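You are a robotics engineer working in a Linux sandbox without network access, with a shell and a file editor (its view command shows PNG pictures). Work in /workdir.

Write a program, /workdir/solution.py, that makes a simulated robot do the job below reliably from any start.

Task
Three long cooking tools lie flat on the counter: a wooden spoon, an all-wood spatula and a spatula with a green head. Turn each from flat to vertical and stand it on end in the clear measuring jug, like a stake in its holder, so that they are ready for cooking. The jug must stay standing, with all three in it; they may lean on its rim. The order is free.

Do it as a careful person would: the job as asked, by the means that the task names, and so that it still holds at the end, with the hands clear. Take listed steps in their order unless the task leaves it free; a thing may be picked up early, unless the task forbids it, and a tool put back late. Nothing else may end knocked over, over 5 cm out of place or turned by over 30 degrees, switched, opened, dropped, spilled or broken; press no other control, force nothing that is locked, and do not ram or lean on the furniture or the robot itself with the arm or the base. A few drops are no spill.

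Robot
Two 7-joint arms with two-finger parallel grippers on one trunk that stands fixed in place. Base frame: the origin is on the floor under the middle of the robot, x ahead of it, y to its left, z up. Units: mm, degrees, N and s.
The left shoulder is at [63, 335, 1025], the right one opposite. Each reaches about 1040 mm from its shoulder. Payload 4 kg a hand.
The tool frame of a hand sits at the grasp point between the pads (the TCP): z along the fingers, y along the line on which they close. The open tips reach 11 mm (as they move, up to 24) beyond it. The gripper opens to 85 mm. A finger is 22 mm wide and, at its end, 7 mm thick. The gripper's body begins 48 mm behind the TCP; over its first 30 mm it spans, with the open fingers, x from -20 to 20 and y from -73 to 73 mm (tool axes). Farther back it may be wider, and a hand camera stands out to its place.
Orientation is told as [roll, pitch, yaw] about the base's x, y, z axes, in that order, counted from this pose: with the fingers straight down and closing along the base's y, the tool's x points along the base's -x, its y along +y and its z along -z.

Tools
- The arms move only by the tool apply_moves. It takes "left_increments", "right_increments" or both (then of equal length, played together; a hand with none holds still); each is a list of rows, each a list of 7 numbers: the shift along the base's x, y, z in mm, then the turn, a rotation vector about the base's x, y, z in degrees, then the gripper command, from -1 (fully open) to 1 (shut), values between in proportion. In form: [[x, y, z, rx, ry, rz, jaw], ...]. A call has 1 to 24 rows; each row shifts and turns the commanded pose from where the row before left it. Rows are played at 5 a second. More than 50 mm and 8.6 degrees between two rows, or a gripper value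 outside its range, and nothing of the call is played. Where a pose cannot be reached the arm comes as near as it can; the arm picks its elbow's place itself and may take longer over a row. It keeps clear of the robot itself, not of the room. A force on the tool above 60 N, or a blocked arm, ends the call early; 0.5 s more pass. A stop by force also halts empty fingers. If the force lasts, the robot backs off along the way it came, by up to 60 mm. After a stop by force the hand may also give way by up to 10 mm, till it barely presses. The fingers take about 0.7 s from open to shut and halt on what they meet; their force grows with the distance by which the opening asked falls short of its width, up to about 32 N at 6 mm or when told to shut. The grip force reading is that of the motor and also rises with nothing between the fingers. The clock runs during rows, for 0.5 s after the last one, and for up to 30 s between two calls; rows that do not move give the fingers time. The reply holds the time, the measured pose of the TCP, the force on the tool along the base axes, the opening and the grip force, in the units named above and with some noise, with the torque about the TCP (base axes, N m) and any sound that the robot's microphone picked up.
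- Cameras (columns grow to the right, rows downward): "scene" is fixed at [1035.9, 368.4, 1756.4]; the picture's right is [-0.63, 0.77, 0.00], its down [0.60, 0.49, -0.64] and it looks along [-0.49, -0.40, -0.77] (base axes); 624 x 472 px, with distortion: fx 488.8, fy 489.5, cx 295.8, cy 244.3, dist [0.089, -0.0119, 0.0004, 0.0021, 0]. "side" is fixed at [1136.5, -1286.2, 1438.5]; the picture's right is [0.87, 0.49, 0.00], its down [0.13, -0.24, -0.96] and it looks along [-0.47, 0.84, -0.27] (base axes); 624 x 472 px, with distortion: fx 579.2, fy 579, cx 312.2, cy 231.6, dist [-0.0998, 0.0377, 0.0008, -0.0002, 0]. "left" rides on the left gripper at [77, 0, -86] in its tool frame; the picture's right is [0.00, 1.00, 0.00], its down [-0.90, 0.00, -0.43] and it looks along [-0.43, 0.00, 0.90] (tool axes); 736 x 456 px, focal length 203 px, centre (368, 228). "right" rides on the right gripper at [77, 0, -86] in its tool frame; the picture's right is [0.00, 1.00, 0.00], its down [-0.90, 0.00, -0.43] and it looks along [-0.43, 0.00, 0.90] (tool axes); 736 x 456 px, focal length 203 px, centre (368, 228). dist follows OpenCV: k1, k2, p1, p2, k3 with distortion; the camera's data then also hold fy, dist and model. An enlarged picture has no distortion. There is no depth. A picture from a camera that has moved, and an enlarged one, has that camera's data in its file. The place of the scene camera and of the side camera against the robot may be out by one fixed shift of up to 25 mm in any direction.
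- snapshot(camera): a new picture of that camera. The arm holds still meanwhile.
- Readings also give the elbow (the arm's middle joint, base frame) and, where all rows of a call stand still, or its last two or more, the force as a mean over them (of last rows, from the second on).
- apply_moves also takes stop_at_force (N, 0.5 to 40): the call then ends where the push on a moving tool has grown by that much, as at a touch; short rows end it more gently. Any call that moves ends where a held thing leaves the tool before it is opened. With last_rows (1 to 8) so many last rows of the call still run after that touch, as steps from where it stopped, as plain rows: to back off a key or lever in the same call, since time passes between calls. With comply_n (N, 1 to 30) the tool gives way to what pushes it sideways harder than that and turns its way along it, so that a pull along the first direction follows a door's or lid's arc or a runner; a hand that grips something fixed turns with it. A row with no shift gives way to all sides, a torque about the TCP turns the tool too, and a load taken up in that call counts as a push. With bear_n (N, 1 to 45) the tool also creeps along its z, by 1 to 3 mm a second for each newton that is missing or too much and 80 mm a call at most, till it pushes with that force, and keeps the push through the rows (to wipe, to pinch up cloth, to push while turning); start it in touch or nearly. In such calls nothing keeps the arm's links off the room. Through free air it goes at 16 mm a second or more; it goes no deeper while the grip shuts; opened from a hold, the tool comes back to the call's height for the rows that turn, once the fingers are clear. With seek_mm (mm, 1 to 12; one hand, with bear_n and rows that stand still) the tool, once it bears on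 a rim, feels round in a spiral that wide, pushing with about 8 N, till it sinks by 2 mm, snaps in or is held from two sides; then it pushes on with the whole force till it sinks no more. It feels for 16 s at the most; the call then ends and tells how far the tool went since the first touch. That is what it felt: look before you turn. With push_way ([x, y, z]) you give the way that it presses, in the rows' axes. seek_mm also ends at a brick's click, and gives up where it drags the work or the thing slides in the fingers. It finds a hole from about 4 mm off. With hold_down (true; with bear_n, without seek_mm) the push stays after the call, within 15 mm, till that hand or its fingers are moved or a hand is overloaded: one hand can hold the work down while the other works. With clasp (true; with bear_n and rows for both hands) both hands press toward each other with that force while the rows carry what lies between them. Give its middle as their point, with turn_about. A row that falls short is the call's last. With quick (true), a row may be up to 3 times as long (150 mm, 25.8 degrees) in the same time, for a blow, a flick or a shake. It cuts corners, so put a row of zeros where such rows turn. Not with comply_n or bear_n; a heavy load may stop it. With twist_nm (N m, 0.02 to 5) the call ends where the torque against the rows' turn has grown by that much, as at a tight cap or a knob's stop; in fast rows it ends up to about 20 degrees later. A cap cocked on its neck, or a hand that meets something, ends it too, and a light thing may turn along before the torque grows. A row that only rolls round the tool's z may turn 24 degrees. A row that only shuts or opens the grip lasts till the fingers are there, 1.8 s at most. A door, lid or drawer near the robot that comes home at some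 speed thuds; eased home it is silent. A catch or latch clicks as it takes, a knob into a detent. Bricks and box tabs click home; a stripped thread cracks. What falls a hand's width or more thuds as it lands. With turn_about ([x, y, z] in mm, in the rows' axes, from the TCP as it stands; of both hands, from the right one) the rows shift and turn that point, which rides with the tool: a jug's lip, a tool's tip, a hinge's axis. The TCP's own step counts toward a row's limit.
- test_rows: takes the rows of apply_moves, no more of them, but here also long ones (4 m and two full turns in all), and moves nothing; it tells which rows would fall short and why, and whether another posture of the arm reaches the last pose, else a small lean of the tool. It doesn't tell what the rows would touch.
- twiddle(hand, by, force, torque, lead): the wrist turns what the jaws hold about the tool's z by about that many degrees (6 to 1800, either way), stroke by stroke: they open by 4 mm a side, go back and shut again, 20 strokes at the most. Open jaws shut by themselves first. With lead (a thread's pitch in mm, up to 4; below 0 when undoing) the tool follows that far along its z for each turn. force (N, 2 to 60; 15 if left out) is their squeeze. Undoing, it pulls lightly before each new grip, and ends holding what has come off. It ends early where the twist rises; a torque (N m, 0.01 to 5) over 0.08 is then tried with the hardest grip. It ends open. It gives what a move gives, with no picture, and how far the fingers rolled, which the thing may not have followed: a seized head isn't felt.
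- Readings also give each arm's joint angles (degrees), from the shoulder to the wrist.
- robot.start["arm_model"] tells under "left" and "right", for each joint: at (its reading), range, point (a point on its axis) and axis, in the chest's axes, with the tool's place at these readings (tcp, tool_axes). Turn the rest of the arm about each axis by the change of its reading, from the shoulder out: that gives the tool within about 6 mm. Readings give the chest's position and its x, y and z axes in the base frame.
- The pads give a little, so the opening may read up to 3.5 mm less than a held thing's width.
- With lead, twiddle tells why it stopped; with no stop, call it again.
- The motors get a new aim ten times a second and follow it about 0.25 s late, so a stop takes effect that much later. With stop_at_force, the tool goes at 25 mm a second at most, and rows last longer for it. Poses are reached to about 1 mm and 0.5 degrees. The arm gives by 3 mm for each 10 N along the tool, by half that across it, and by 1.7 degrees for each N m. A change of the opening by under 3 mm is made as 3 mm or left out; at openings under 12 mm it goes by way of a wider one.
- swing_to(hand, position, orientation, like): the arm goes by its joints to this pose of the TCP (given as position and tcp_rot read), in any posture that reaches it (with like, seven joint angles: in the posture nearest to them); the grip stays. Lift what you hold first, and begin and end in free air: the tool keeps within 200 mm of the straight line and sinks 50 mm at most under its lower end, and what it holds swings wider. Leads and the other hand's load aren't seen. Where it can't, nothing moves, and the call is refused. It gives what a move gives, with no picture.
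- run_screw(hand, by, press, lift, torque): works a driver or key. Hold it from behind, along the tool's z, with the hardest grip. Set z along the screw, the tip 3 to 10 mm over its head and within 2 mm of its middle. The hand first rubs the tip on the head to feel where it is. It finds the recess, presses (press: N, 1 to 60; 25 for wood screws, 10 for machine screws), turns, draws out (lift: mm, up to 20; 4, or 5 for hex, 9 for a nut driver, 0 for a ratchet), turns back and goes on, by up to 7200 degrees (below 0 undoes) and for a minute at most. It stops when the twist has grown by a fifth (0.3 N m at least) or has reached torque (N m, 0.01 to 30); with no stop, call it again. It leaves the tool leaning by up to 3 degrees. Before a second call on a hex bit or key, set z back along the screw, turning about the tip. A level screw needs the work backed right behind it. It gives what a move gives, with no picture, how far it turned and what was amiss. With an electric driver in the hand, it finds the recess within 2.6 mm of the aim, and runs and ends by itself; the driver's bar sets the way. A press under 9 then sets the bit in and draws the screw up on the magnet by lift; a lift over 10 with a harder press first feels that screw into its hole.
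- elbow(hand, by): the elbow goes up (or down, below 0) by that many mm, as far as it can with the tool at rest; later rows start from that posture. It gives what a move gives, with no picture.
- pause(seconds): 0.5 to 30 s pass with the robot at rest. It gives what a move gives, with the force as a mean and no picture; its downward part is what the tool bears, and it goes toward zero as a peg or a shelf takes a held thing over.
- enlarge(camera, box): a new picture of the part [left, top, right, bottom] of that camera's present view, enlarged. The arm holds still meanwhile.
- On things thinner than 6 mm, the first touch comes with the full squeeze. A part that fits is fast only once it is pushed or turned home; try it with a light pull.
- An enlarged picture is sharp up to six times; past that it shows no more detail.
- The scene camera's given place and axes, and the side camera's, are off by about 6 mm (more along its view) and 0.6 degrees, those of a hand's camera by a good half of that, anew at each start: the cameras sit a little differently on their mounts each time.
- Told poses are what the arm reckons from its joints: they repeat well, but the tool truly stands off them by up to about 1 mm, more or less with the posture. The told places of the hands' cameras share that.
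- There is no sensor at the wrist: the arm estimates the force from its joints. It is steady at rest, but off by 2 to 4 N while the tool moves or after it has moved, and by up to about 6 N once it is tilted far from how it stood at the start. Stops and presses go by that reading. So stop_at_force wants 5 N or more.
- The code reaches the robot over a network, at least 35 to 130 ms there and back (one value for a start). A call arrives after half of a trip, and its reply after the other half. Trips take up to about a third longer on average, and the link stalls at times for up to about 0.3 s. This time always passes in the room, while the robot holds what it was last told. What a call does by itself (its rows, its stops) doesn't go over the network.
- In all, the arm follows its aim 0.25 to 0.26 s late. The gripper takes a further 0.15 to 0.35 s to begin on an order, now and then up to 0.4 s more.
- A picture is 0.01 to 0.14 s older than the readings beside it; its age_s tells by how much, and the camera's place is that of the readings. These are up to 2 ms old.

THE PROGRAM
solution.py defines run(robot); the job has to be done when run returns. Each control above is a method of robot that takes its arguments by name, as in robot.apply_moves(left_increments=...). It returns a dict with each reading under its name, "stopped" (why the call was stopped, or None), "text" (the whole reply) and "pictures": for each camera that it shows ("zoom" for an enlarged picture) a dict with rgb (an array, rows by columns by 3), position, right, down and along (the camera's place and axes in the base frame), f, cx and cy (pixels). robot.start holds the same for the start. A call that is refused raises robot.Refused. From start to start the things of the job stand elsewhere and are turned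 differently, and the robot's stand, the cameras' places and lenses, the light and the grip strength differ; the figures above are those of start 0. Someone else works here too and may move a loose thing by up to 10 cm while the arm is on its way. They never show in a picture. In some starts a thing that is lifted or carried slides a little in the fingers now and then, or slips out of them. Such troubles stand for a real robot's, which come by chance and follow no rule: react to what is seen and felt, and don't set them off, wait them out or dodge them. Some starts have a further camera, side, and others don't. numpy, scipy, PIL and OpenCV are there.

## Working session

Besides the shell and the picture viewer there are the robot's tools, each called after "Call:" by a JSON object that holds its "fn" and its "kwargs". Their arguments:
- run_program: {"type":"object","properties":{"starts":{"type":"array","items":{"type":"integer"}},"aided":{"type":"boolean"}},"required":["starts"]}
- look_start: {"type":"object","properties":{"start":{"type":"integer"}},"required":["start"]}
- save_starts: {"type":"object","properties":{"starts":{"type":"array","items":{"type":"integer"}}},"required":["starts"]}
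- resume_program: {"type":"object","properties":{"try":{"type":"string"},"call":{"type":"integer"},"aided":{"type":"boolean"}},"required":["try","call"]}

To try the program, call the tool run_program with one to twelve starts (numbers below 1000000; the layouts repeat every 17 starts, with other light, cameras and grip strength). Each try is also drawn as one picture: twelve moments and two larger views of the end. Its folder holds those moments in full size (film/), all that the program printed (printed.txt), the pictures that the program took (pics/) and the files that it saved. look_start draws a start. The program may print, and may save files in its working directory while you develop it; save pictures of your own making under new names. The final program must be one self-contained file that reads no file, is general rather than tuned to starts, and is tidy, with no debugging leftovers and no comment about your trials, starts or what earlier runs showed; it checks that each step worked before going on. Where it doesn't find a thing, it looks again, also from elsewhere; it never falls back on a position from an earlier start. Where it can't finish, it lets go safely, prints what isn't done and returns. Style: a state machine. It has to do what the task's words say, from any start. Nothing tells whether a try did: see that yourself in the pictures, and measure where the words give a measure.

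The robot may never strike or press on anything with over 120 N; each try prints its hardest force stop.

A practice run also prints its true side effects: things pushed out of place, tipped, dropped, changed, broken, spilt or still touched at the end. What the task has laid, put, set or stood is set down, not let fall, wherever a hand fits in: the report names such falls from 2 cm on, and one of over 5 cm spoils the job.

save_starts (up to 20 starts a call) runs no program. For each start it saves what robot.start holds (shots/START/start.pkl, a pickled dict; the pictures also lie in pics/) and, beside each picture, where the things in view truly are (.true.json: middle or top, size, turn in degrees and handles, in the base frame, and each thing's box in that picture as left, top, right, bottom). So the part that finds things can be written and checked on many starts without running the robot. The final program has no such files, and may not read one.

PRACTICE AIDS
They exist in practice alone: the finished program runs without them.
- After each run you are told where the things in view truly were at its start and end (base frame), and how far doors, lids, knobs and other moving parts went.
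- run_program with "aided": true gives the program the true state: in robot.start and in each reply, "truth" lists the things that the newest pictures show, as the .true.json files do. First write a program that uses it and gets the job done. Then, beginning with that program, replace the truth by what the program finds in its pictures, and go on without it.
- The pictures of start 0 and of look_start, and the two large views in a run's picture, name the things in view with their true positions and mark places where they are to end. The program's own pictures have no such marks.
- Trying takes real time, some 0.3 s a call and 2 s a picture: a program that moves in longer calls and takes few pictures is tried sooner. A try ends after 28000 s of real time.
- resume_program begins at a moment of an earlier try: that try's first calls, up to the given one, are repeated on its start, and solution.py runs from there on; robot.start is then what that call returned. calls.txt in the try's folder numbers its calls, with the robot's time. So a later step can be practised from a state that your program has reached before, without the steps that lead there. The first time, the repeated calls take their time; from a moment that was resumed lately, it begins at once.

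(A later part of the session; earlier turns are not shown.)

View /workdir/pics/sheet0.png

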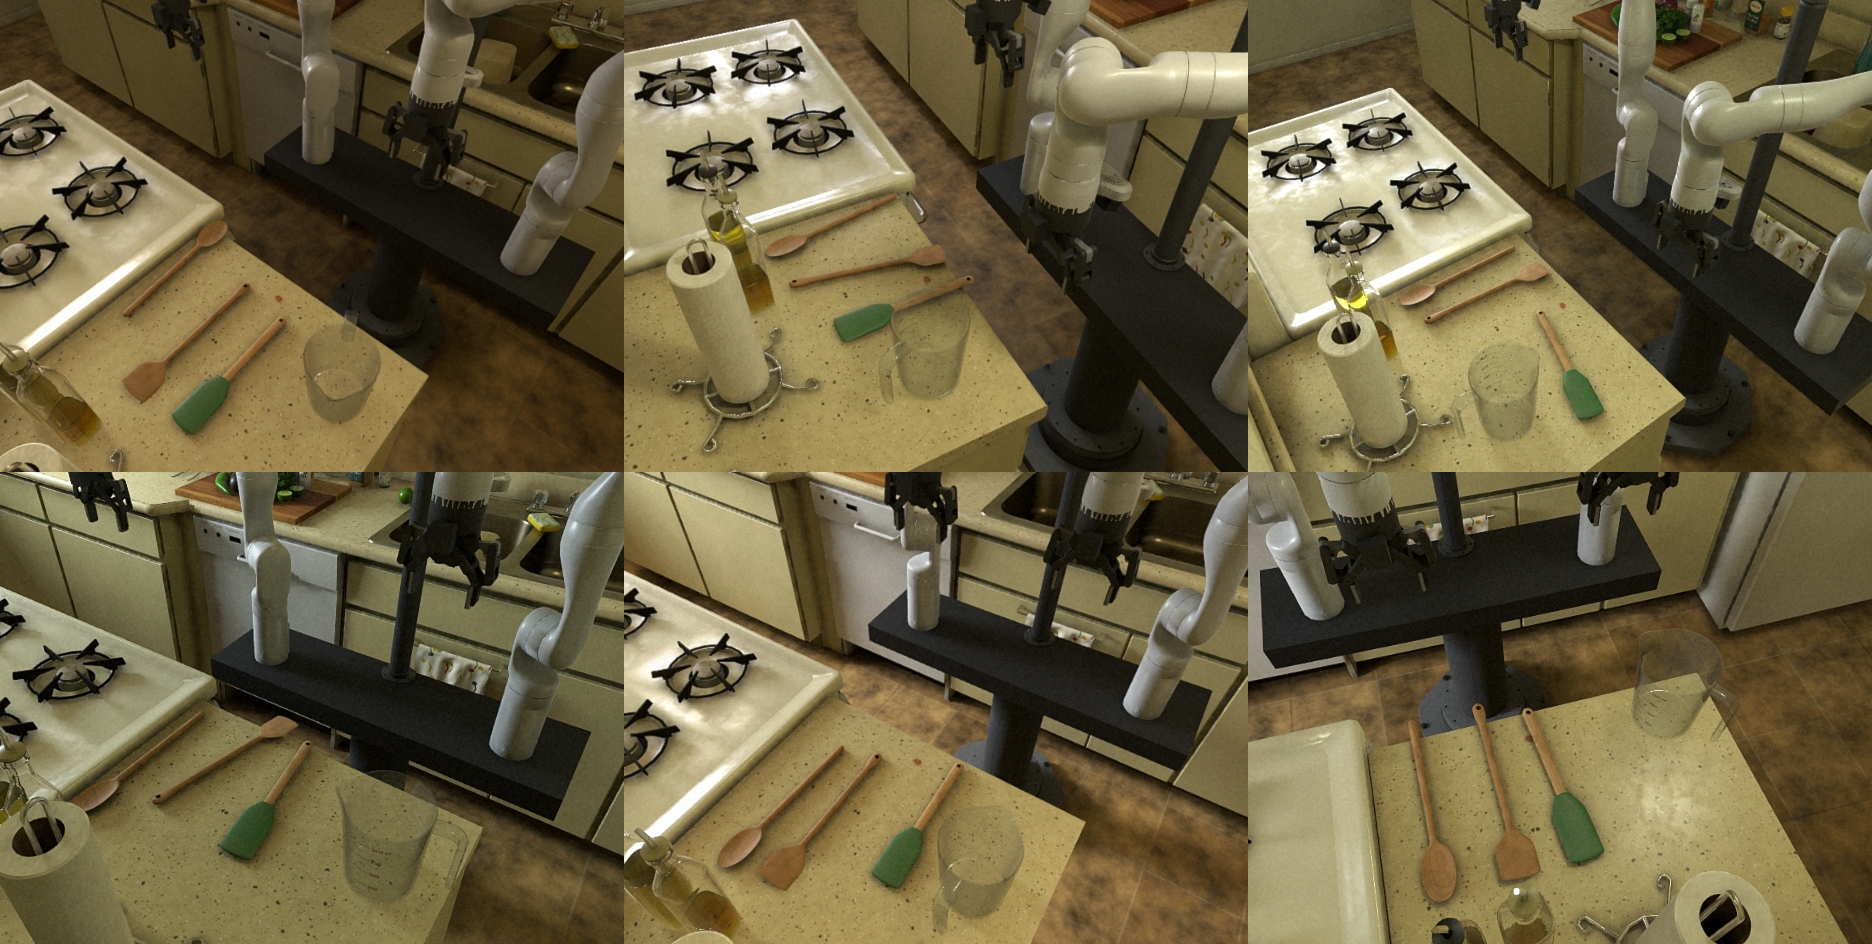

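View /workdir/pics/sheet1.png

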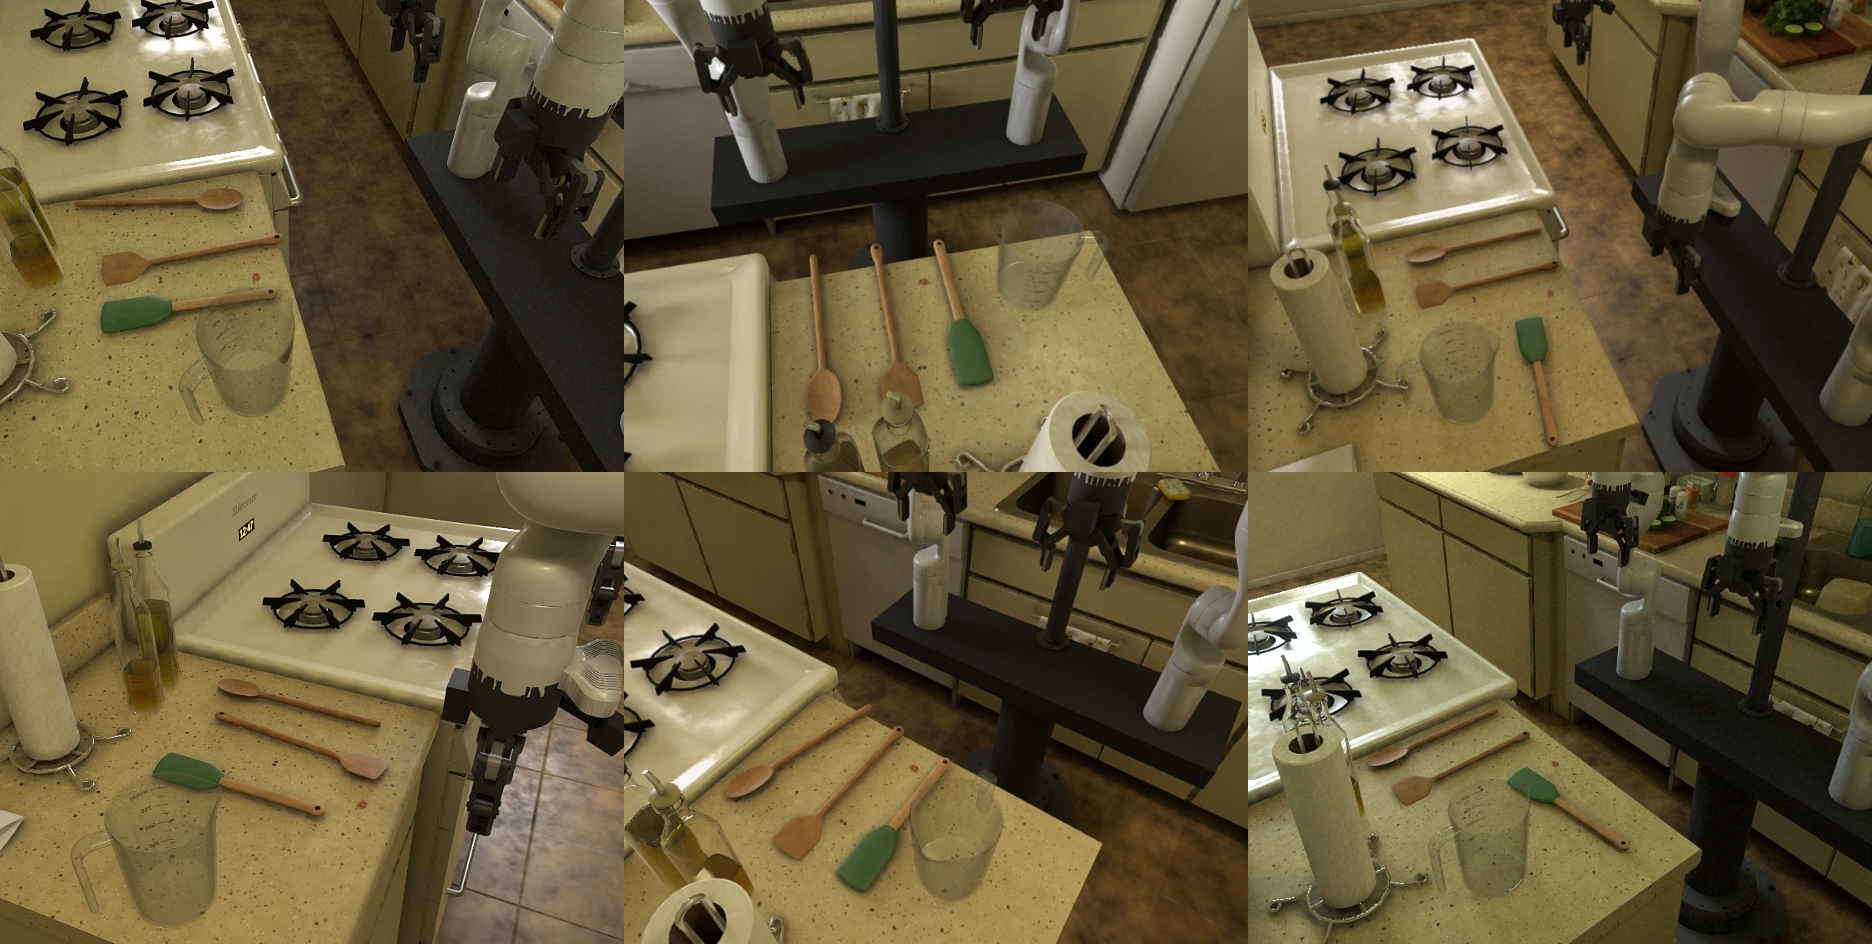

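View /workdir/pics/sheet2.png

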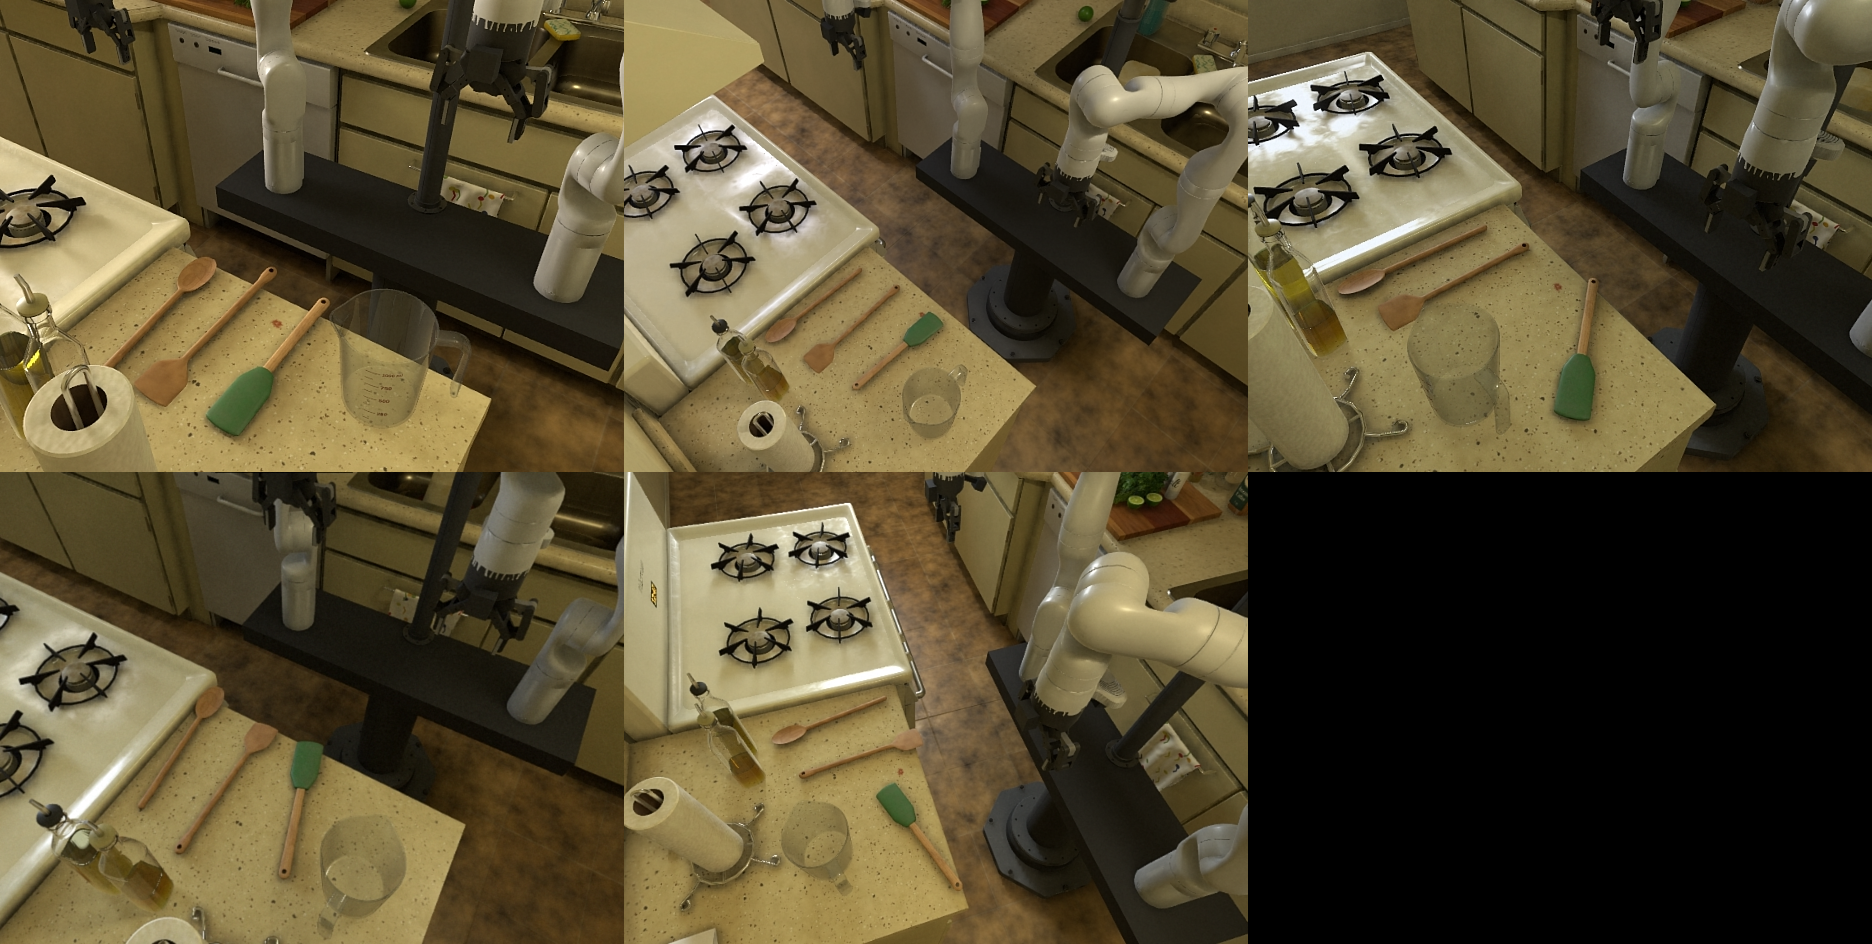

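```bash
cd /workdir; cat > solution.py <<'E'
import numpy as np, pickle, time, os
def run(robot):
    print(os.getcwd(), [a for a in dir(robot) if not a.startswith('_')])
    log=[]
    def show(tag,r):
        print('---',tag,time.time()%1000); print(r['text']); print(list(r.keys()), {k:(v['rgb'].shape,v['f'],v['cx'],v['cy']) for k,v in r.get('pictures',{}).items()})
        log.append((tag,r))
    r=robot.apply_moves(left_increments=[[10,0,20,0,0,0,-1]]*3); show('mv',r)
    r=robot.test_rows(left_increments=[[500,0,0,0,0,0,-1]]); show('test',r); print(r)
    r=robot.test_rows(left_increments=[[50,0,0,0,0,0,-1]]); show('test',r); print(r)
    r=robot.swing_to(hand='left',position=[720,200,1200],orientation=[0,-25,0]); show('swing',r)
    r=robot.snapshot(camera='left'); show('snap',r)
    r=robot.enlarge(camera='left',box=[200,0,536,260]); show('zoom',r)
    r=robot.swing_to(hand='right',position=[720,-150,1150],orientation=[0,-20,0]); show('swing',r)
    r=robot.snapshot(camera='right'); show('snap',r)
    r=robot.enlarge(camera='right',box=[240,0,600,270]); show('zoom',r)
    r=robot.snapshot(camera='side'); show('snap',r)
    r=robot.enlarge(camera='side',box=[380,180,520,290]); show('zoom',r)
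    r=robot.snapshot(camera='scene'); show('snap',r)
    pickle.dump(log,open('log.pkl','wb'))
E
```

```text
(no output)
```

Call:
{"fn": "run_program", "kwargs": {"starts": [0], "aided": true}}

```text
start 0: the program ran to its end; ended at 20 s after 12 calls; force stops 0; side effects: none; picture: runs/002_start0/film.png
truly, at the start (base frame, mm): wooden spoon middle [702.0, -208.0, 923.0], turned -176.0 degrees; measuring jug top [712.0, 219.0, 919.0], turned -155.0 degrees; wooden spatula middle [792.0, -60.0, 921.0], turned 0.0 degrees; silicone spatula middle [792.0, 50.0, 921.0], turned 0.0 degrees; oven knob middle [505.0, -615.0, 837.0], turned to 0.0 degrees (shut 0.0, open 270.0); front left burner knob middle [505.0, -465.0, 837.0], turned to 0.0 degrees (shut 0.0, open 180.0); rear left burner knob middle [505.0, -385.0, 837.0], turned to 0.0 degrees (shut 0.0, open 180.0); burner grate middle [666.0, -518.0, 931.0], turned -9.0 degrees; measuring jug middle [699.0, 213.0, 987.0], turned -155.0 degrees; front right burner knob middle [505.0, -815.0, 837.0], turned to 0.0 degrees (shut 0.0, open 180.0)
truly, at the end (base frame, mm): wooden spoon middle [702.0, -208.0, 923.0], turned -176.0 degrees; measuring jug top [712.0, 219.0, 919.0], turned -155.0 degrees; wooden spatula middle [792.0, -60.0, 921.0], turned 0.0 degrees; silicone spatula middle [792.0, 50.0, 921.0], turned 0.0 degrees; measuring jug middle [699.0, 213.0, 987.0], turned -155.0 degrees; oil pourer middle [1029.0, -75.0, 1189.0], turned 12.0 degrees; oil pourer middle [1040.0, -147.0, 1189.0], turned 12.0 degrees; olive oil bottle middle [1029.0, -75.0, 1041.0], turned 12.0 degrees; canola oil bottle middle [1040.0, -147.0, 1041.0], turned 12.0 degrees; paper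 towel roll middle [1096.0, 81.0, 1068.0], turned 0.0 degrees; burner grate middle [666.0, -518.0, 931.0], turned -9.0 degrees; burner grate middle [900.0, -492.0, 931.0], turned -9.0 degrees; paper towel holder middle [1094.0, 82.0, 1081.0], turned 0.0 degrees
truly, parts that move: oven knob turns from 0 (shut) to 270 (open) degrees: 0 at the start, 0 to 0 on the way, 0 at the end; front left burner knob turns from 0 (shut) to 180 (open) degrees: 0 at the start, 0 to 0 on the way, 0 at the end; rear left burner knob turns from 0 (shut) to 180 (open) degrees: 0 at the start, 0 to 0 on the way, 0 at the end; front right burner knob turns from 0 (shut) to 180 (open) degrees: 0 at the start, 0 to 0 on the way, 0 at the end; utensil drawer slides from 0 (shut) to 360 (open) mm: 0 at the start, 0 to 0 on the way, 0 at the end
h', 'left_finger_force', 'left_joint angles', 'left_elbow', 'right_position', 'right_tcp_rot', 'right_force', 'right_torque', 'right_gripper_width', 'right_finger_force', 'right_joint angles', 'right_elbow', 'chest position', 'chest axes', 'truth', 'pictures'] {}
--- snap 52.79916977882385
taken
['stopped', 'text', 'taken', 'truth', 'pictures'] {'left': ((456, 736, 3), 203.0, 368.0, 228.0)}
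--- zoom 53.774383306503296
1.75 times; it has an f, cx and cy of its own
['stopped', 'text', '1.75 times; it has an f, cx and cy of its own', 'truth', 'pictures'] {'zoom': ((456, 736, 3), 356.1, 368.0, 399.9)}
--- swing 67.62851095199585
time_s: 19.4
left_position: [719.8, 199.8, 1200.0]
left_tcp_rot: [0.3, -25.0, -0.3]
left_force: [-3.4, -0.4, -1.0]
left_torque: [0.09, -0.49, -0.08]
left_gripper_width: 85.1
left_finger_force: 0.1
left_joint angles: [3.7, 40.9, -40.5, 28.8, 38.0, 92.0, 158.8]
left_elbow: [332.2, 319.0, 1345.1]
right_position: [719.9, -150.4, 1150.6]
right_tcp_rot: [0.1, -19.9, -0.2]
right_force: [0.0, -0.6, 1.9]
right_torque: [0.13, 0.18, -0.11]
right_gripper_width: 85.1
right_finger_force: 0.1
right_joint angles: [8.6, 47.5, -47.2, 25.0, 45.5, 95.8, 153.9]
right_elbow: [365.0, -291.9, 1312.1]
chest position: [0.0, 0.1, 1024.8]
chest axes: [[1.0, 0.0, 0.0], [0.0, 1.0, 0.0], [0.0, 0.0, 1.0]]
['stopped', 'text', 'time_s', 'left_position', 'left_tcp_rot', 'left_force', 'left_torque', 'left_gripper_width', 'left_finger_force', 'left_joint angles', 'left_elbow', 'right_position', 'right_tcp_rot', 'right_force', 'right_torque', 'right_gripper_width', 'right_finger_force', 'right_joint angles', 'right_elbow', 'chest position', 'chest axes', 'truth', 'pictures'] {}
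--- snap 69.5679280757904
taken
['stopped', 'text', 'taken', 'truth', 'pictures'] {'right': ((456, 736, 3), 203.0, 368.0, 228.0)}
--- zoom 70.47094702720642
1.69 times; it has an f, cx and cy of its own
['stopped', 'text', '1.69 times; it has an f, cx and cy of its own', 'truth', 'pictures'] {'zoom': ((456, 736, 3), 342.9, 280.2, 385.1)}
--- snap 71.9354727268219
taken
['stopped', 'text', 'taken', 'truth', 'pictures'] {'side': ((472, 624, 3), 579.2, 312.2, 231.6)}
--- zoom 72.88962912559509
4.22 times; it has an f, cx and cy of its own
['stopped', 'text', '4.22 times; it has an f, cx and cy of its own', 'truth', 'pictures'] {'zoom': ((471, 624, 3), 2447.0, -276.4, 221.2)}
--- snap 74.144770860672
taken
['stopped', 'text', 'taken', 'truth', 'pictures'] {'scene': ((472, 624, 3), 488.8, 295.8, 244.3)}
```

```bash
cd /workdir; ls -R runs/002_start0; cut -c1-900 runs/002_start0/printed.txt | head -90; cat runs/002_start0/calls.txt
```

```text
runs/002_start0:
calls.txt
film
film.png
log.pkl
pics
printed.txt
solution.py

runs/002_start0/film:
00_0s.png
01_0s.png
02_19s.png
03_19s.png
04_19s.png
05_19s.png
06_20s.png
07_20s.png
08_20s.png
09_20s.png
10_20s.png
11_20s.png

runs/002_start0/pics:
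000_left.json
000_left.png
000_right.json
000_right.png
000_scene.json
000_scene.png
000_side.json
000_side.png
005_left.json
005_left.png
006_zoom.json
006_zoom.png
009_right.json
009_right.png
010_zoom.json
010_zoom.png
011_side.json
011_side.png
012_zoom.json
012_zoom.png
013_scene.json
013_scene.png
/workdir/runs/002_start0 ['Refused', 'start']
--- mv 48.294610261917114
time_s: 1.2
left_position: [387.4, 118.0, 1220.1]
left_tcp_rot: [0.0, 0.0, 0.0]
left_force: [0.4, -0.5, 0.3]
left_torque: [0.04, 0.04, -0.21]
left_gripper_width: 85.1
left_finger_force: 0.1
left_joint angles: [31.1, 12.4, -2.3, 60.3, 0.5, 107.3, 146.8]
left_elbow: [139.9, 288.1, 1436.0]
right_position: [312.2, -570.3, 1110.2]
right_tcp_rot: [0.0, 0.0, 0.0]
right_force: [0.0, 0.0, 0.3]
right_torque: [0.01, 0.01, 0.0]
right_gripper_width: 85.1
right_finger_force: 0.1
right_joint angles: [-40.0, 4.6, 4.3, 89.8, -0.4, 85.5, -135.7]
right_elbow: [83.1, -356.0, 1444.1]
left joints allow a turn about the tool's z of: [30.0, -330.0]
chest position: [0.0, 0.1, 1024.8]
chest axes: [[1.0, 0.0, 0.0], [0.0, 1.0, 0.0], [0.0, 0.0, 1.0]]
['stopped', 'text', 'time_s', 'left_position', 'left_tcp_rot', 'left_force', 'left_torque', 'left_gripper_width', 'left_finger_force', 'left_joint angles', 'left_elbow', 'right_position', 'right_tcp_rot', 'right_force', 'right_torque', 'right_gripper_width', 'right_finger_force', 'right_joint angles', 'right_elbow', "left joints allow a turn about the tool's z of", 'chest position', 'chest axes', 'truth', 'pictures'] {}
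--- test 48.67994236946106
left hand would fall short: row 1 (row 1: joint 6 at its end (1 is at the shoulder); short by 373.0 mm and 0.0 degrees; no clear posture reaches the last pose from here)
['stopped', 'text', 'left hand would fall short', 'truth', 'pictures'] {}
{'stopped': None, 'text': 'left hand would fall short: row 1 (row 1: joint 6 at its end (1 is at the shoulder); short by 373.0 mm and 0.0 degrees; no clear posture reaches the last pose from here)', 'left hand would fall short': 'row 1 (row 1: joint 6 at its end (1 is at the shoulder); short by 373.0 mm and 0.0 degrees; no clear posture reaches the last pose from here)', 'truth': [{'name': 'wooden spoon', 'centre': [702.0, -208.0, 923.0], 'size': [299.0, 48.0, 16.0], 'yaw': -176.0, 'tilt': 0, 'foot_top_z': [915.0, 931.0], 'handles': [[761.0, -204.0, 921.0]]}, {'name': 'measuring jug', 'top': [712.0, 219.0, 919.0], 'size': [72.0, 72.0], 'yaw': -155.0}, {'name': 'wooden spatula', 'centre': [792.0, -60.0, 921.0], 'size': [297.0, 57.0, 11.0], 'yaw': 0.0, 'tilt': 0, 'foot_top_z': [915.0, 926.0], 'handles': [[731.0, -60.0, 921.0]]}, {'name': 'silicone spatula', 'centre': [792.0, 50.0, 921.0], 
--- test 48.870466232299805
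every row is in reach
['stopped', 'text', 'every row is in reach', 'truth', 'pictures'] {}
{'stopped': None, 'text': 'every row is in reach', 'every row is in reach': '', 'truth': [{'name': 'wooden spoon', 'centre': [702.0, -208.0, 923.0], 'size': [299.0, 48.0, 16.0], 'yaw': -176.0, 'tilt': 0, 'foot_top_z': [915.0, 931.0], 'handles': [[761.0, -204.0, 921.0]]}, {'name': 'measuring jug', 'top': [712.0, 219.0, 919.0], 'size': [72.0, 72.0], 'yaw': -155.0}, {'name': 'wooden spatula', 'centre': [792.0, -60.0, 921.0], 'size': [297.0, 57.0, 11.0], 'yaw': 0.0, 'tilt': 0, 'foot_top_z': [915.0, 926.0], 'handles': [[731.0, -60.0, 921.0]]}, {'name': 'silicone spatula', 'centre': [792.0, 50.0, 921.0], 'size': [266.0, 54.0, 13.0], 'yaw': 0.0, 'tilt': 0, 'foot_top_z': [915.0, 928.0], 'handles': [[743.0, 50.0, 922.0]]}, {'name': 'oven knob', 'centre': [505.0, -615.0, 837.0], 'handles': [[496.0, -615.0, 840.0]], 'moves': 'turns', 'axis': [-0.95, 0.0, 0.32], 'pivot': [515.0, -615.0, 834.0], 'now
--- swing 51.46504187583923
time_s: 4.0
left_position: [719.9, 200.2, 1200.4]
left_tcp_rot: [0.2, -24.9, -0.3]
left_force: [-4.5, -0.5, 0.3]
left_torque: [0.09, -0.5, -0.11]
left_gripper_width: 85.1
left_finger_force: 0.1
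left_joint angles: [3.7, 41.0, -40.6, 28.6, 38.0, 92.1, 158.8]
left_elbow: [333.2, 319.1, 1345.1]
right_position: [312.3, -570.4, 1110.1]
right_tcp_rot: [0.0, 0.0, 0.0]
right_force: [-0.1, 0.1, 0.2]
right_torque: [-0.02, 0.0, 0.01]
right_gripper_width: 85.1
right_finger_force: 0.0
right_joint angles: [-40.0, 4.7, 4.3, 89.8, -0.4, 85.5, -135.7]
right_elbow: [83.1, -356.0, 1444.1]
chest position: [0.0, 0.1, 1024.8]
chest axes: [[1.0, 0.0, 0.0], [0.0, 1.0, 0.0], [0.0, 0.0, 1.0]]
['stopped', 'text', 'time_s', 'left_position', 'left_tcp_rot', 'left_force', 'left_torque', 'left_gripper_width', 'left_finger_force', 'left_joint angles', 'left_elbow', 'right_position', 'right_tcp_rot', 'right_force', 'right_torque', 'right_gripper_width', 'right_finger_force', 'right_joint angles', 'right_elbow', 'chest position', 'chest axes', 'truth', 'pictures'] {}
--- snap 52.79916977882385
taken
['stopped', 'text', 'taken', 'truth', 'pictures'] {'left': ((456, 736, 3), 203.0, 368.0, 228.0)}
--- zoom 53.774383306503296
1.75 times; it has an f, cx and cy of its own
['stopped', 'text', '1.75 times; it has an f, cx and cy of its own', 'truth', 'pictures'] {'zoom': ((456, 736, 3), 356.1, 368.0, 399.9)}
--- swing 67.62851095199585
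time_s: 19.4
left_position: [719.8, 199.8, 1200.0]
left_tcp_rot: [0.3, -25.0, -0.3]
left_force: [-3.4, -0.4, -1.0]
left_torque: [0.09, -0.49, -0.08]
left_gripper_width: 85.1
left_finger_force: 0.1
left_joint angles: [3.7, 40.9, -40.5, 28.8, 38.0, 92.0, 158.8]
left_elbow: [332.2, 319.0, 1345.1]
right_position: [719.9, -150.4, 1150.6]
right_tcp_rot: [0.1, -19.9, -0.2]
right_force: [0.0, -0.6, 1.9]
right_torque: [0.13, 0.18, -0.11]
right_gripper_width: 85.1
right_finger_force: 0.1
right_joint angles: [8.6, 47.5, -47.2, 25.0, 45.5, 95.8, 153.9]
right_elbow: [365.0, -291.9, 1312.1]
chest position: [0.0, 0.1, 1024.8]
chest axes: [[1.0, 0.0, 0.0], [0.0, 1.0, 0.0], [0.0, 0.0, 1.0]]
['stopped', 'text', 'time_s', 'left_position', 'left_tcp_rot', 'left_force', 'left_torque', 'left_gripper_width', 'left_finger_force', 'left_joint angles', 'left_elbow', 'right_position', 'right_tcp_rot', 'right_force', 'right_torque', 'right_gripper_width', 'right_finger_force', 'right_joint angles', 'right_elbow', 'chest position', 'chest axes', 'truth', 'pictures'] {}
--- snap 69.5679280757904
taken
['stopped', 'text', 'taken', 'truth', 'pictures'] {'right': ((456, 736, 3), 203.0, 368.0, 228.0)}
--- zoom 70.47094702720642
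1.69 times; it has an f, cx and cy of its own
['stopped', 'text', '1.69 times; it has an f, cx and cy of its own', 'truth', 'pictures'] {'zoom': ((456, 736, 3), 342.9, 280.2, 385.1)}
--- snap 71.9354727268219
taken
['stopped', 'text', 'taken', 'truth', 'pictures'] {'side': ((472, 624, 3), 579.2, 312.2, 231.6)}
--- zoom 72.88962912559509
4.22 times; it has an f, cx and cy of its own
1 1.2 s apply_moves
2 1.3 s test_rows
3 1.3 s test_rows
4 4.0 s swing_to
5 4.1 s snapshot
6 4.2 s enlarge
7 19.4 s swing_to
8 19.5 s snapshot
9 19.6 s enlarge
10 19.6 s snapshot
11 19.7 s enlarge
12 19.8 s snapshot
```

View /workdir/runs/002_start0/film.png

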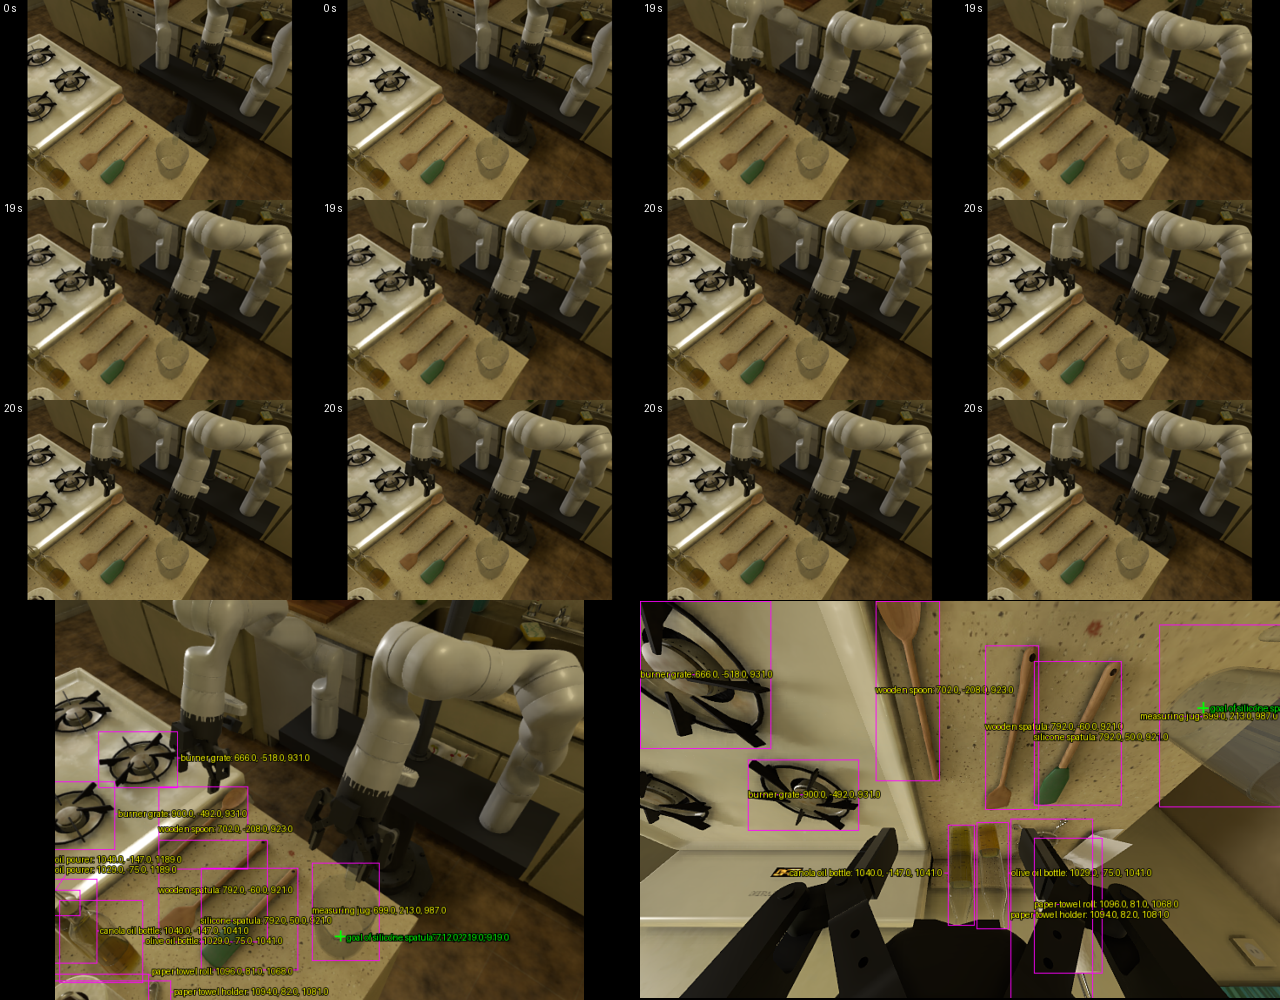

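```bash
cd /workdir; cat > sheet.py <<'E'
import sys
from PIL import Image
out=sys.argv[1]; cols=int(sys.argv[2]); fs=sys.argv[3:]
ims=[Image.open(f).convert('RGB') for f in fs]
w=max(i.width for i in ims); h=max(i.height for i in ims)
S=Image.new('RGB',(w*cols,h*((len(ims)+cols-1)//cols)))
for k,i in enumerate(ims): S.paste(i,(w*(k%cols),h*(k//cols)))
if S.width>2000: S=S.resize((2000,int(S.height*2000/S.width)),Image.LANCZOS)
S.save(out)
E
cd runs/002_start0/pics; python3 ../../../sheet.py /workdir/pics/s.png 2 005_left.png 006_zoom.png 009_right.png 010_zoom.png 011_side.png 012_zoom.png; cat 006_zoom.json 012_zoom.json
```

```text
{"position": [613.3, 199.2, 1246.2], "right": [0.0031, 1.0, 0.0047], "down": [0.6376, -0.0056, 0.7704], "along": [0.7704, 0.0005, -0.6376], "f": 356.1, "cx": 368.0, "cy": 399.9, "age_s": 0.029}{"position": [1136.5, -1286.2, 1438.5], "right": [0.8742, 0.4855, 0.0], "down": [0.1321, -0.2379, -0.9622], "along": [-0.4672, 0.8412, -0.2722], "f": 2447.0, "cx": -276.4, "cy": 221.2, "age_s": 0.027}
```

View /workdir/pics/s.png

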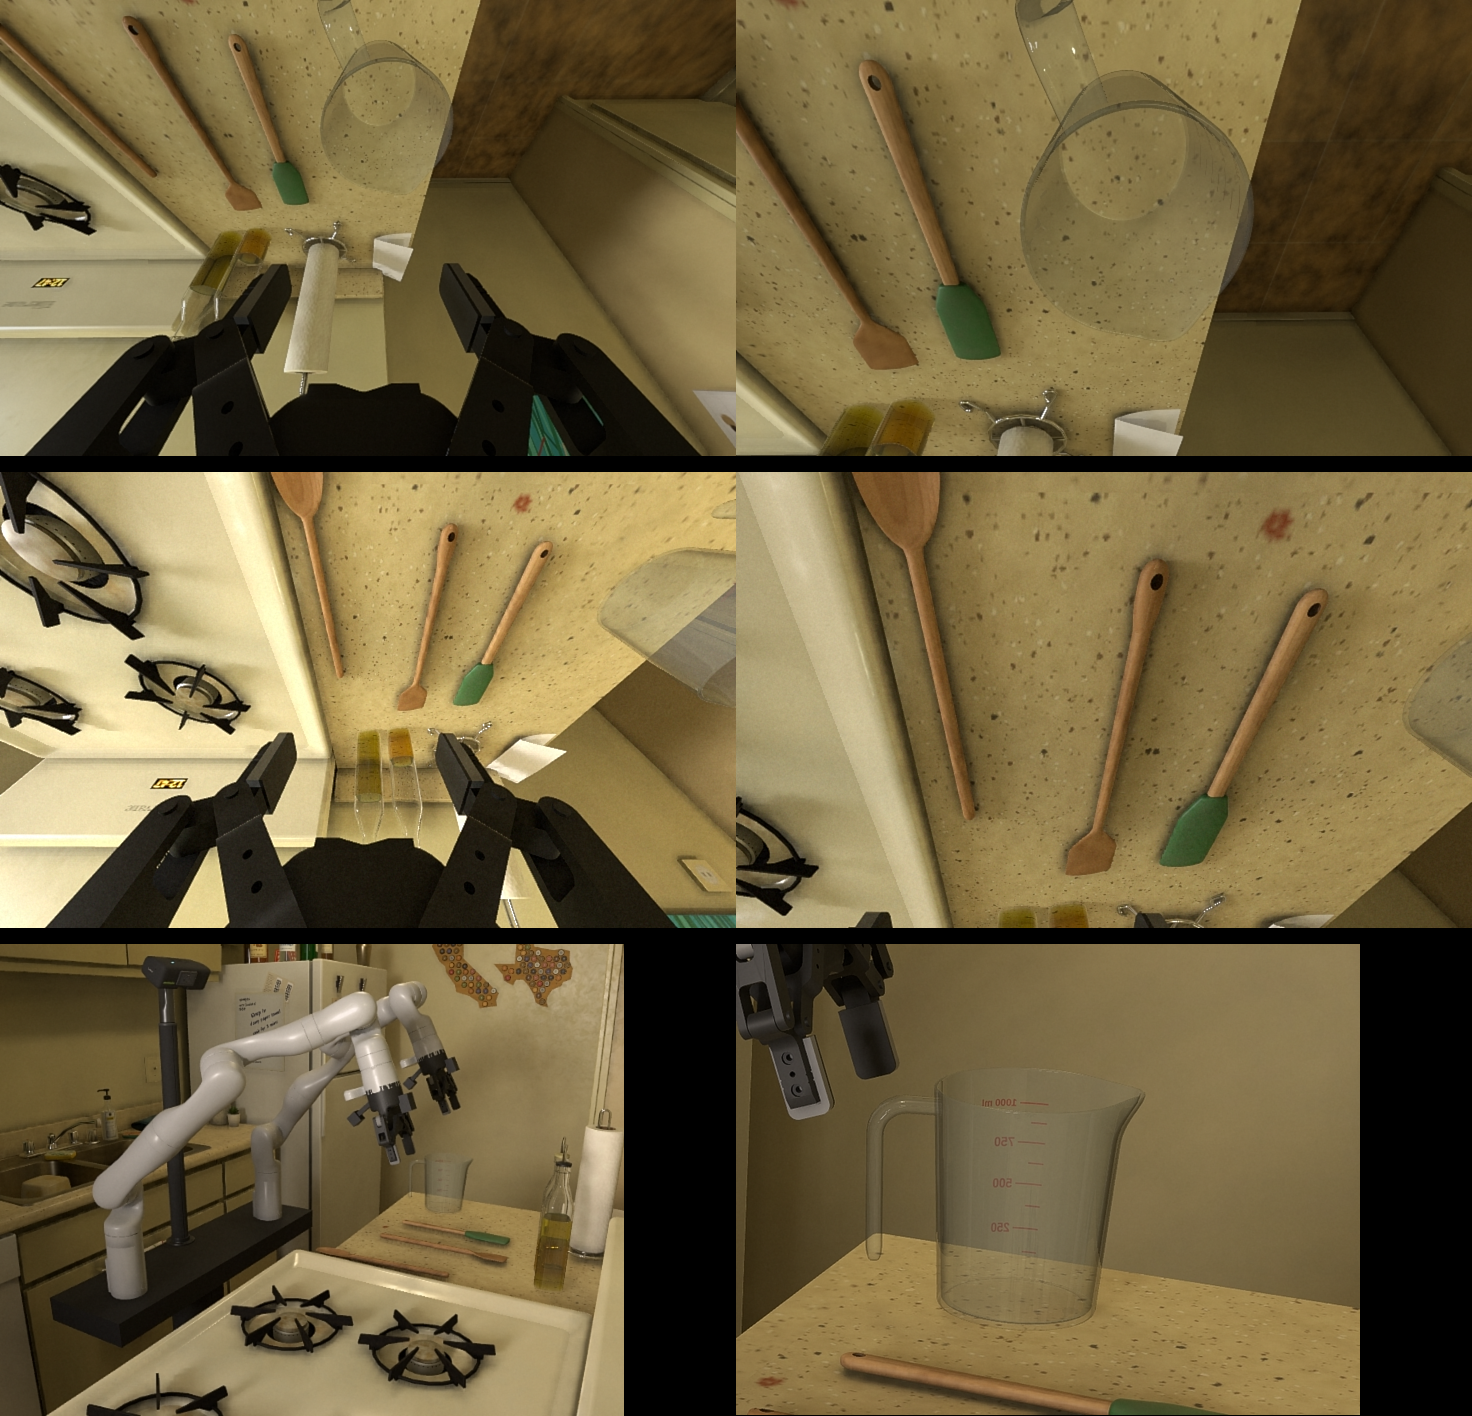

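```bash
cd /workdir; cat > dev.py <<'E'
import numpy as np, cv2, pickle, json
from PIL import Image
def project(p, P):
    d=np.asarray(P,float)-np.asarray(p['position'],float)
    z=d@np.asarray(p['along']); x=d@np.asarray(p['right'])/z; y=d@np.asarray(p['down'])/z
    if p.get('dist') is not None:
        k1,k2,p1,p2,k3=p['dist']; r2=x*x+y*y; s=1+k1*r2+k2*r2*r2+k3*r2**3
        x,y=x*s+2*p1*x*y+p2*(r2+2*x*x), y*s+p1*(r2+2*y*y)+2*p2*x*y
    return np.stack([p['f']*x+p['cx'],p.get('fy',p['f'])*y+p['cy']],-1)
def loadpic(path):
    p=json.load(open(path+'.json')); p={k:(np.array(v) if isinstance(v,list) else v) for k,v in p.items()}
    p['rgb']=np.array(Image.open(path+'.png').convert('RGB')); return p
def sample(p,P):
    uv=(project(p,P)-0.5).astype(np.float32)
    return cv2.remap(p['rgb'],uv[...,0],uv[...,1],cv2.INTER_CUBIC)
E
python3 -c "
from dev import *
rows=[]
for nm in ['010_zoom','006_zoom']:
  p=loadpic('runs/002_start0/pics/'+nm)
  for c,yaw in [((702,-208,922),-176),((792,-60,921),0),((792,50,922),0)]:
    s,t=np.meshgrid(np.arange(-170,170,.2),np.arange(-40,40,.4))
    a=np.radians(yaw)
    P=np.stack([c[0]+s*np.cos(a)-t*np.sin(a),c[1]+s*np.sin(a)+t*np.cos(a),0*s+c[2]],-1)
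    im=sample(p,P).copy()
    for k in range(-150,151,50): im[:,int((k+170)/.2)]=(0,0,255)
    im[100,::4]=(255,255,255)
    rows.append(im)
Image.fromarray(np.vstack(rows)).save('pics/s.png')
"
```

```text
(no output)
```

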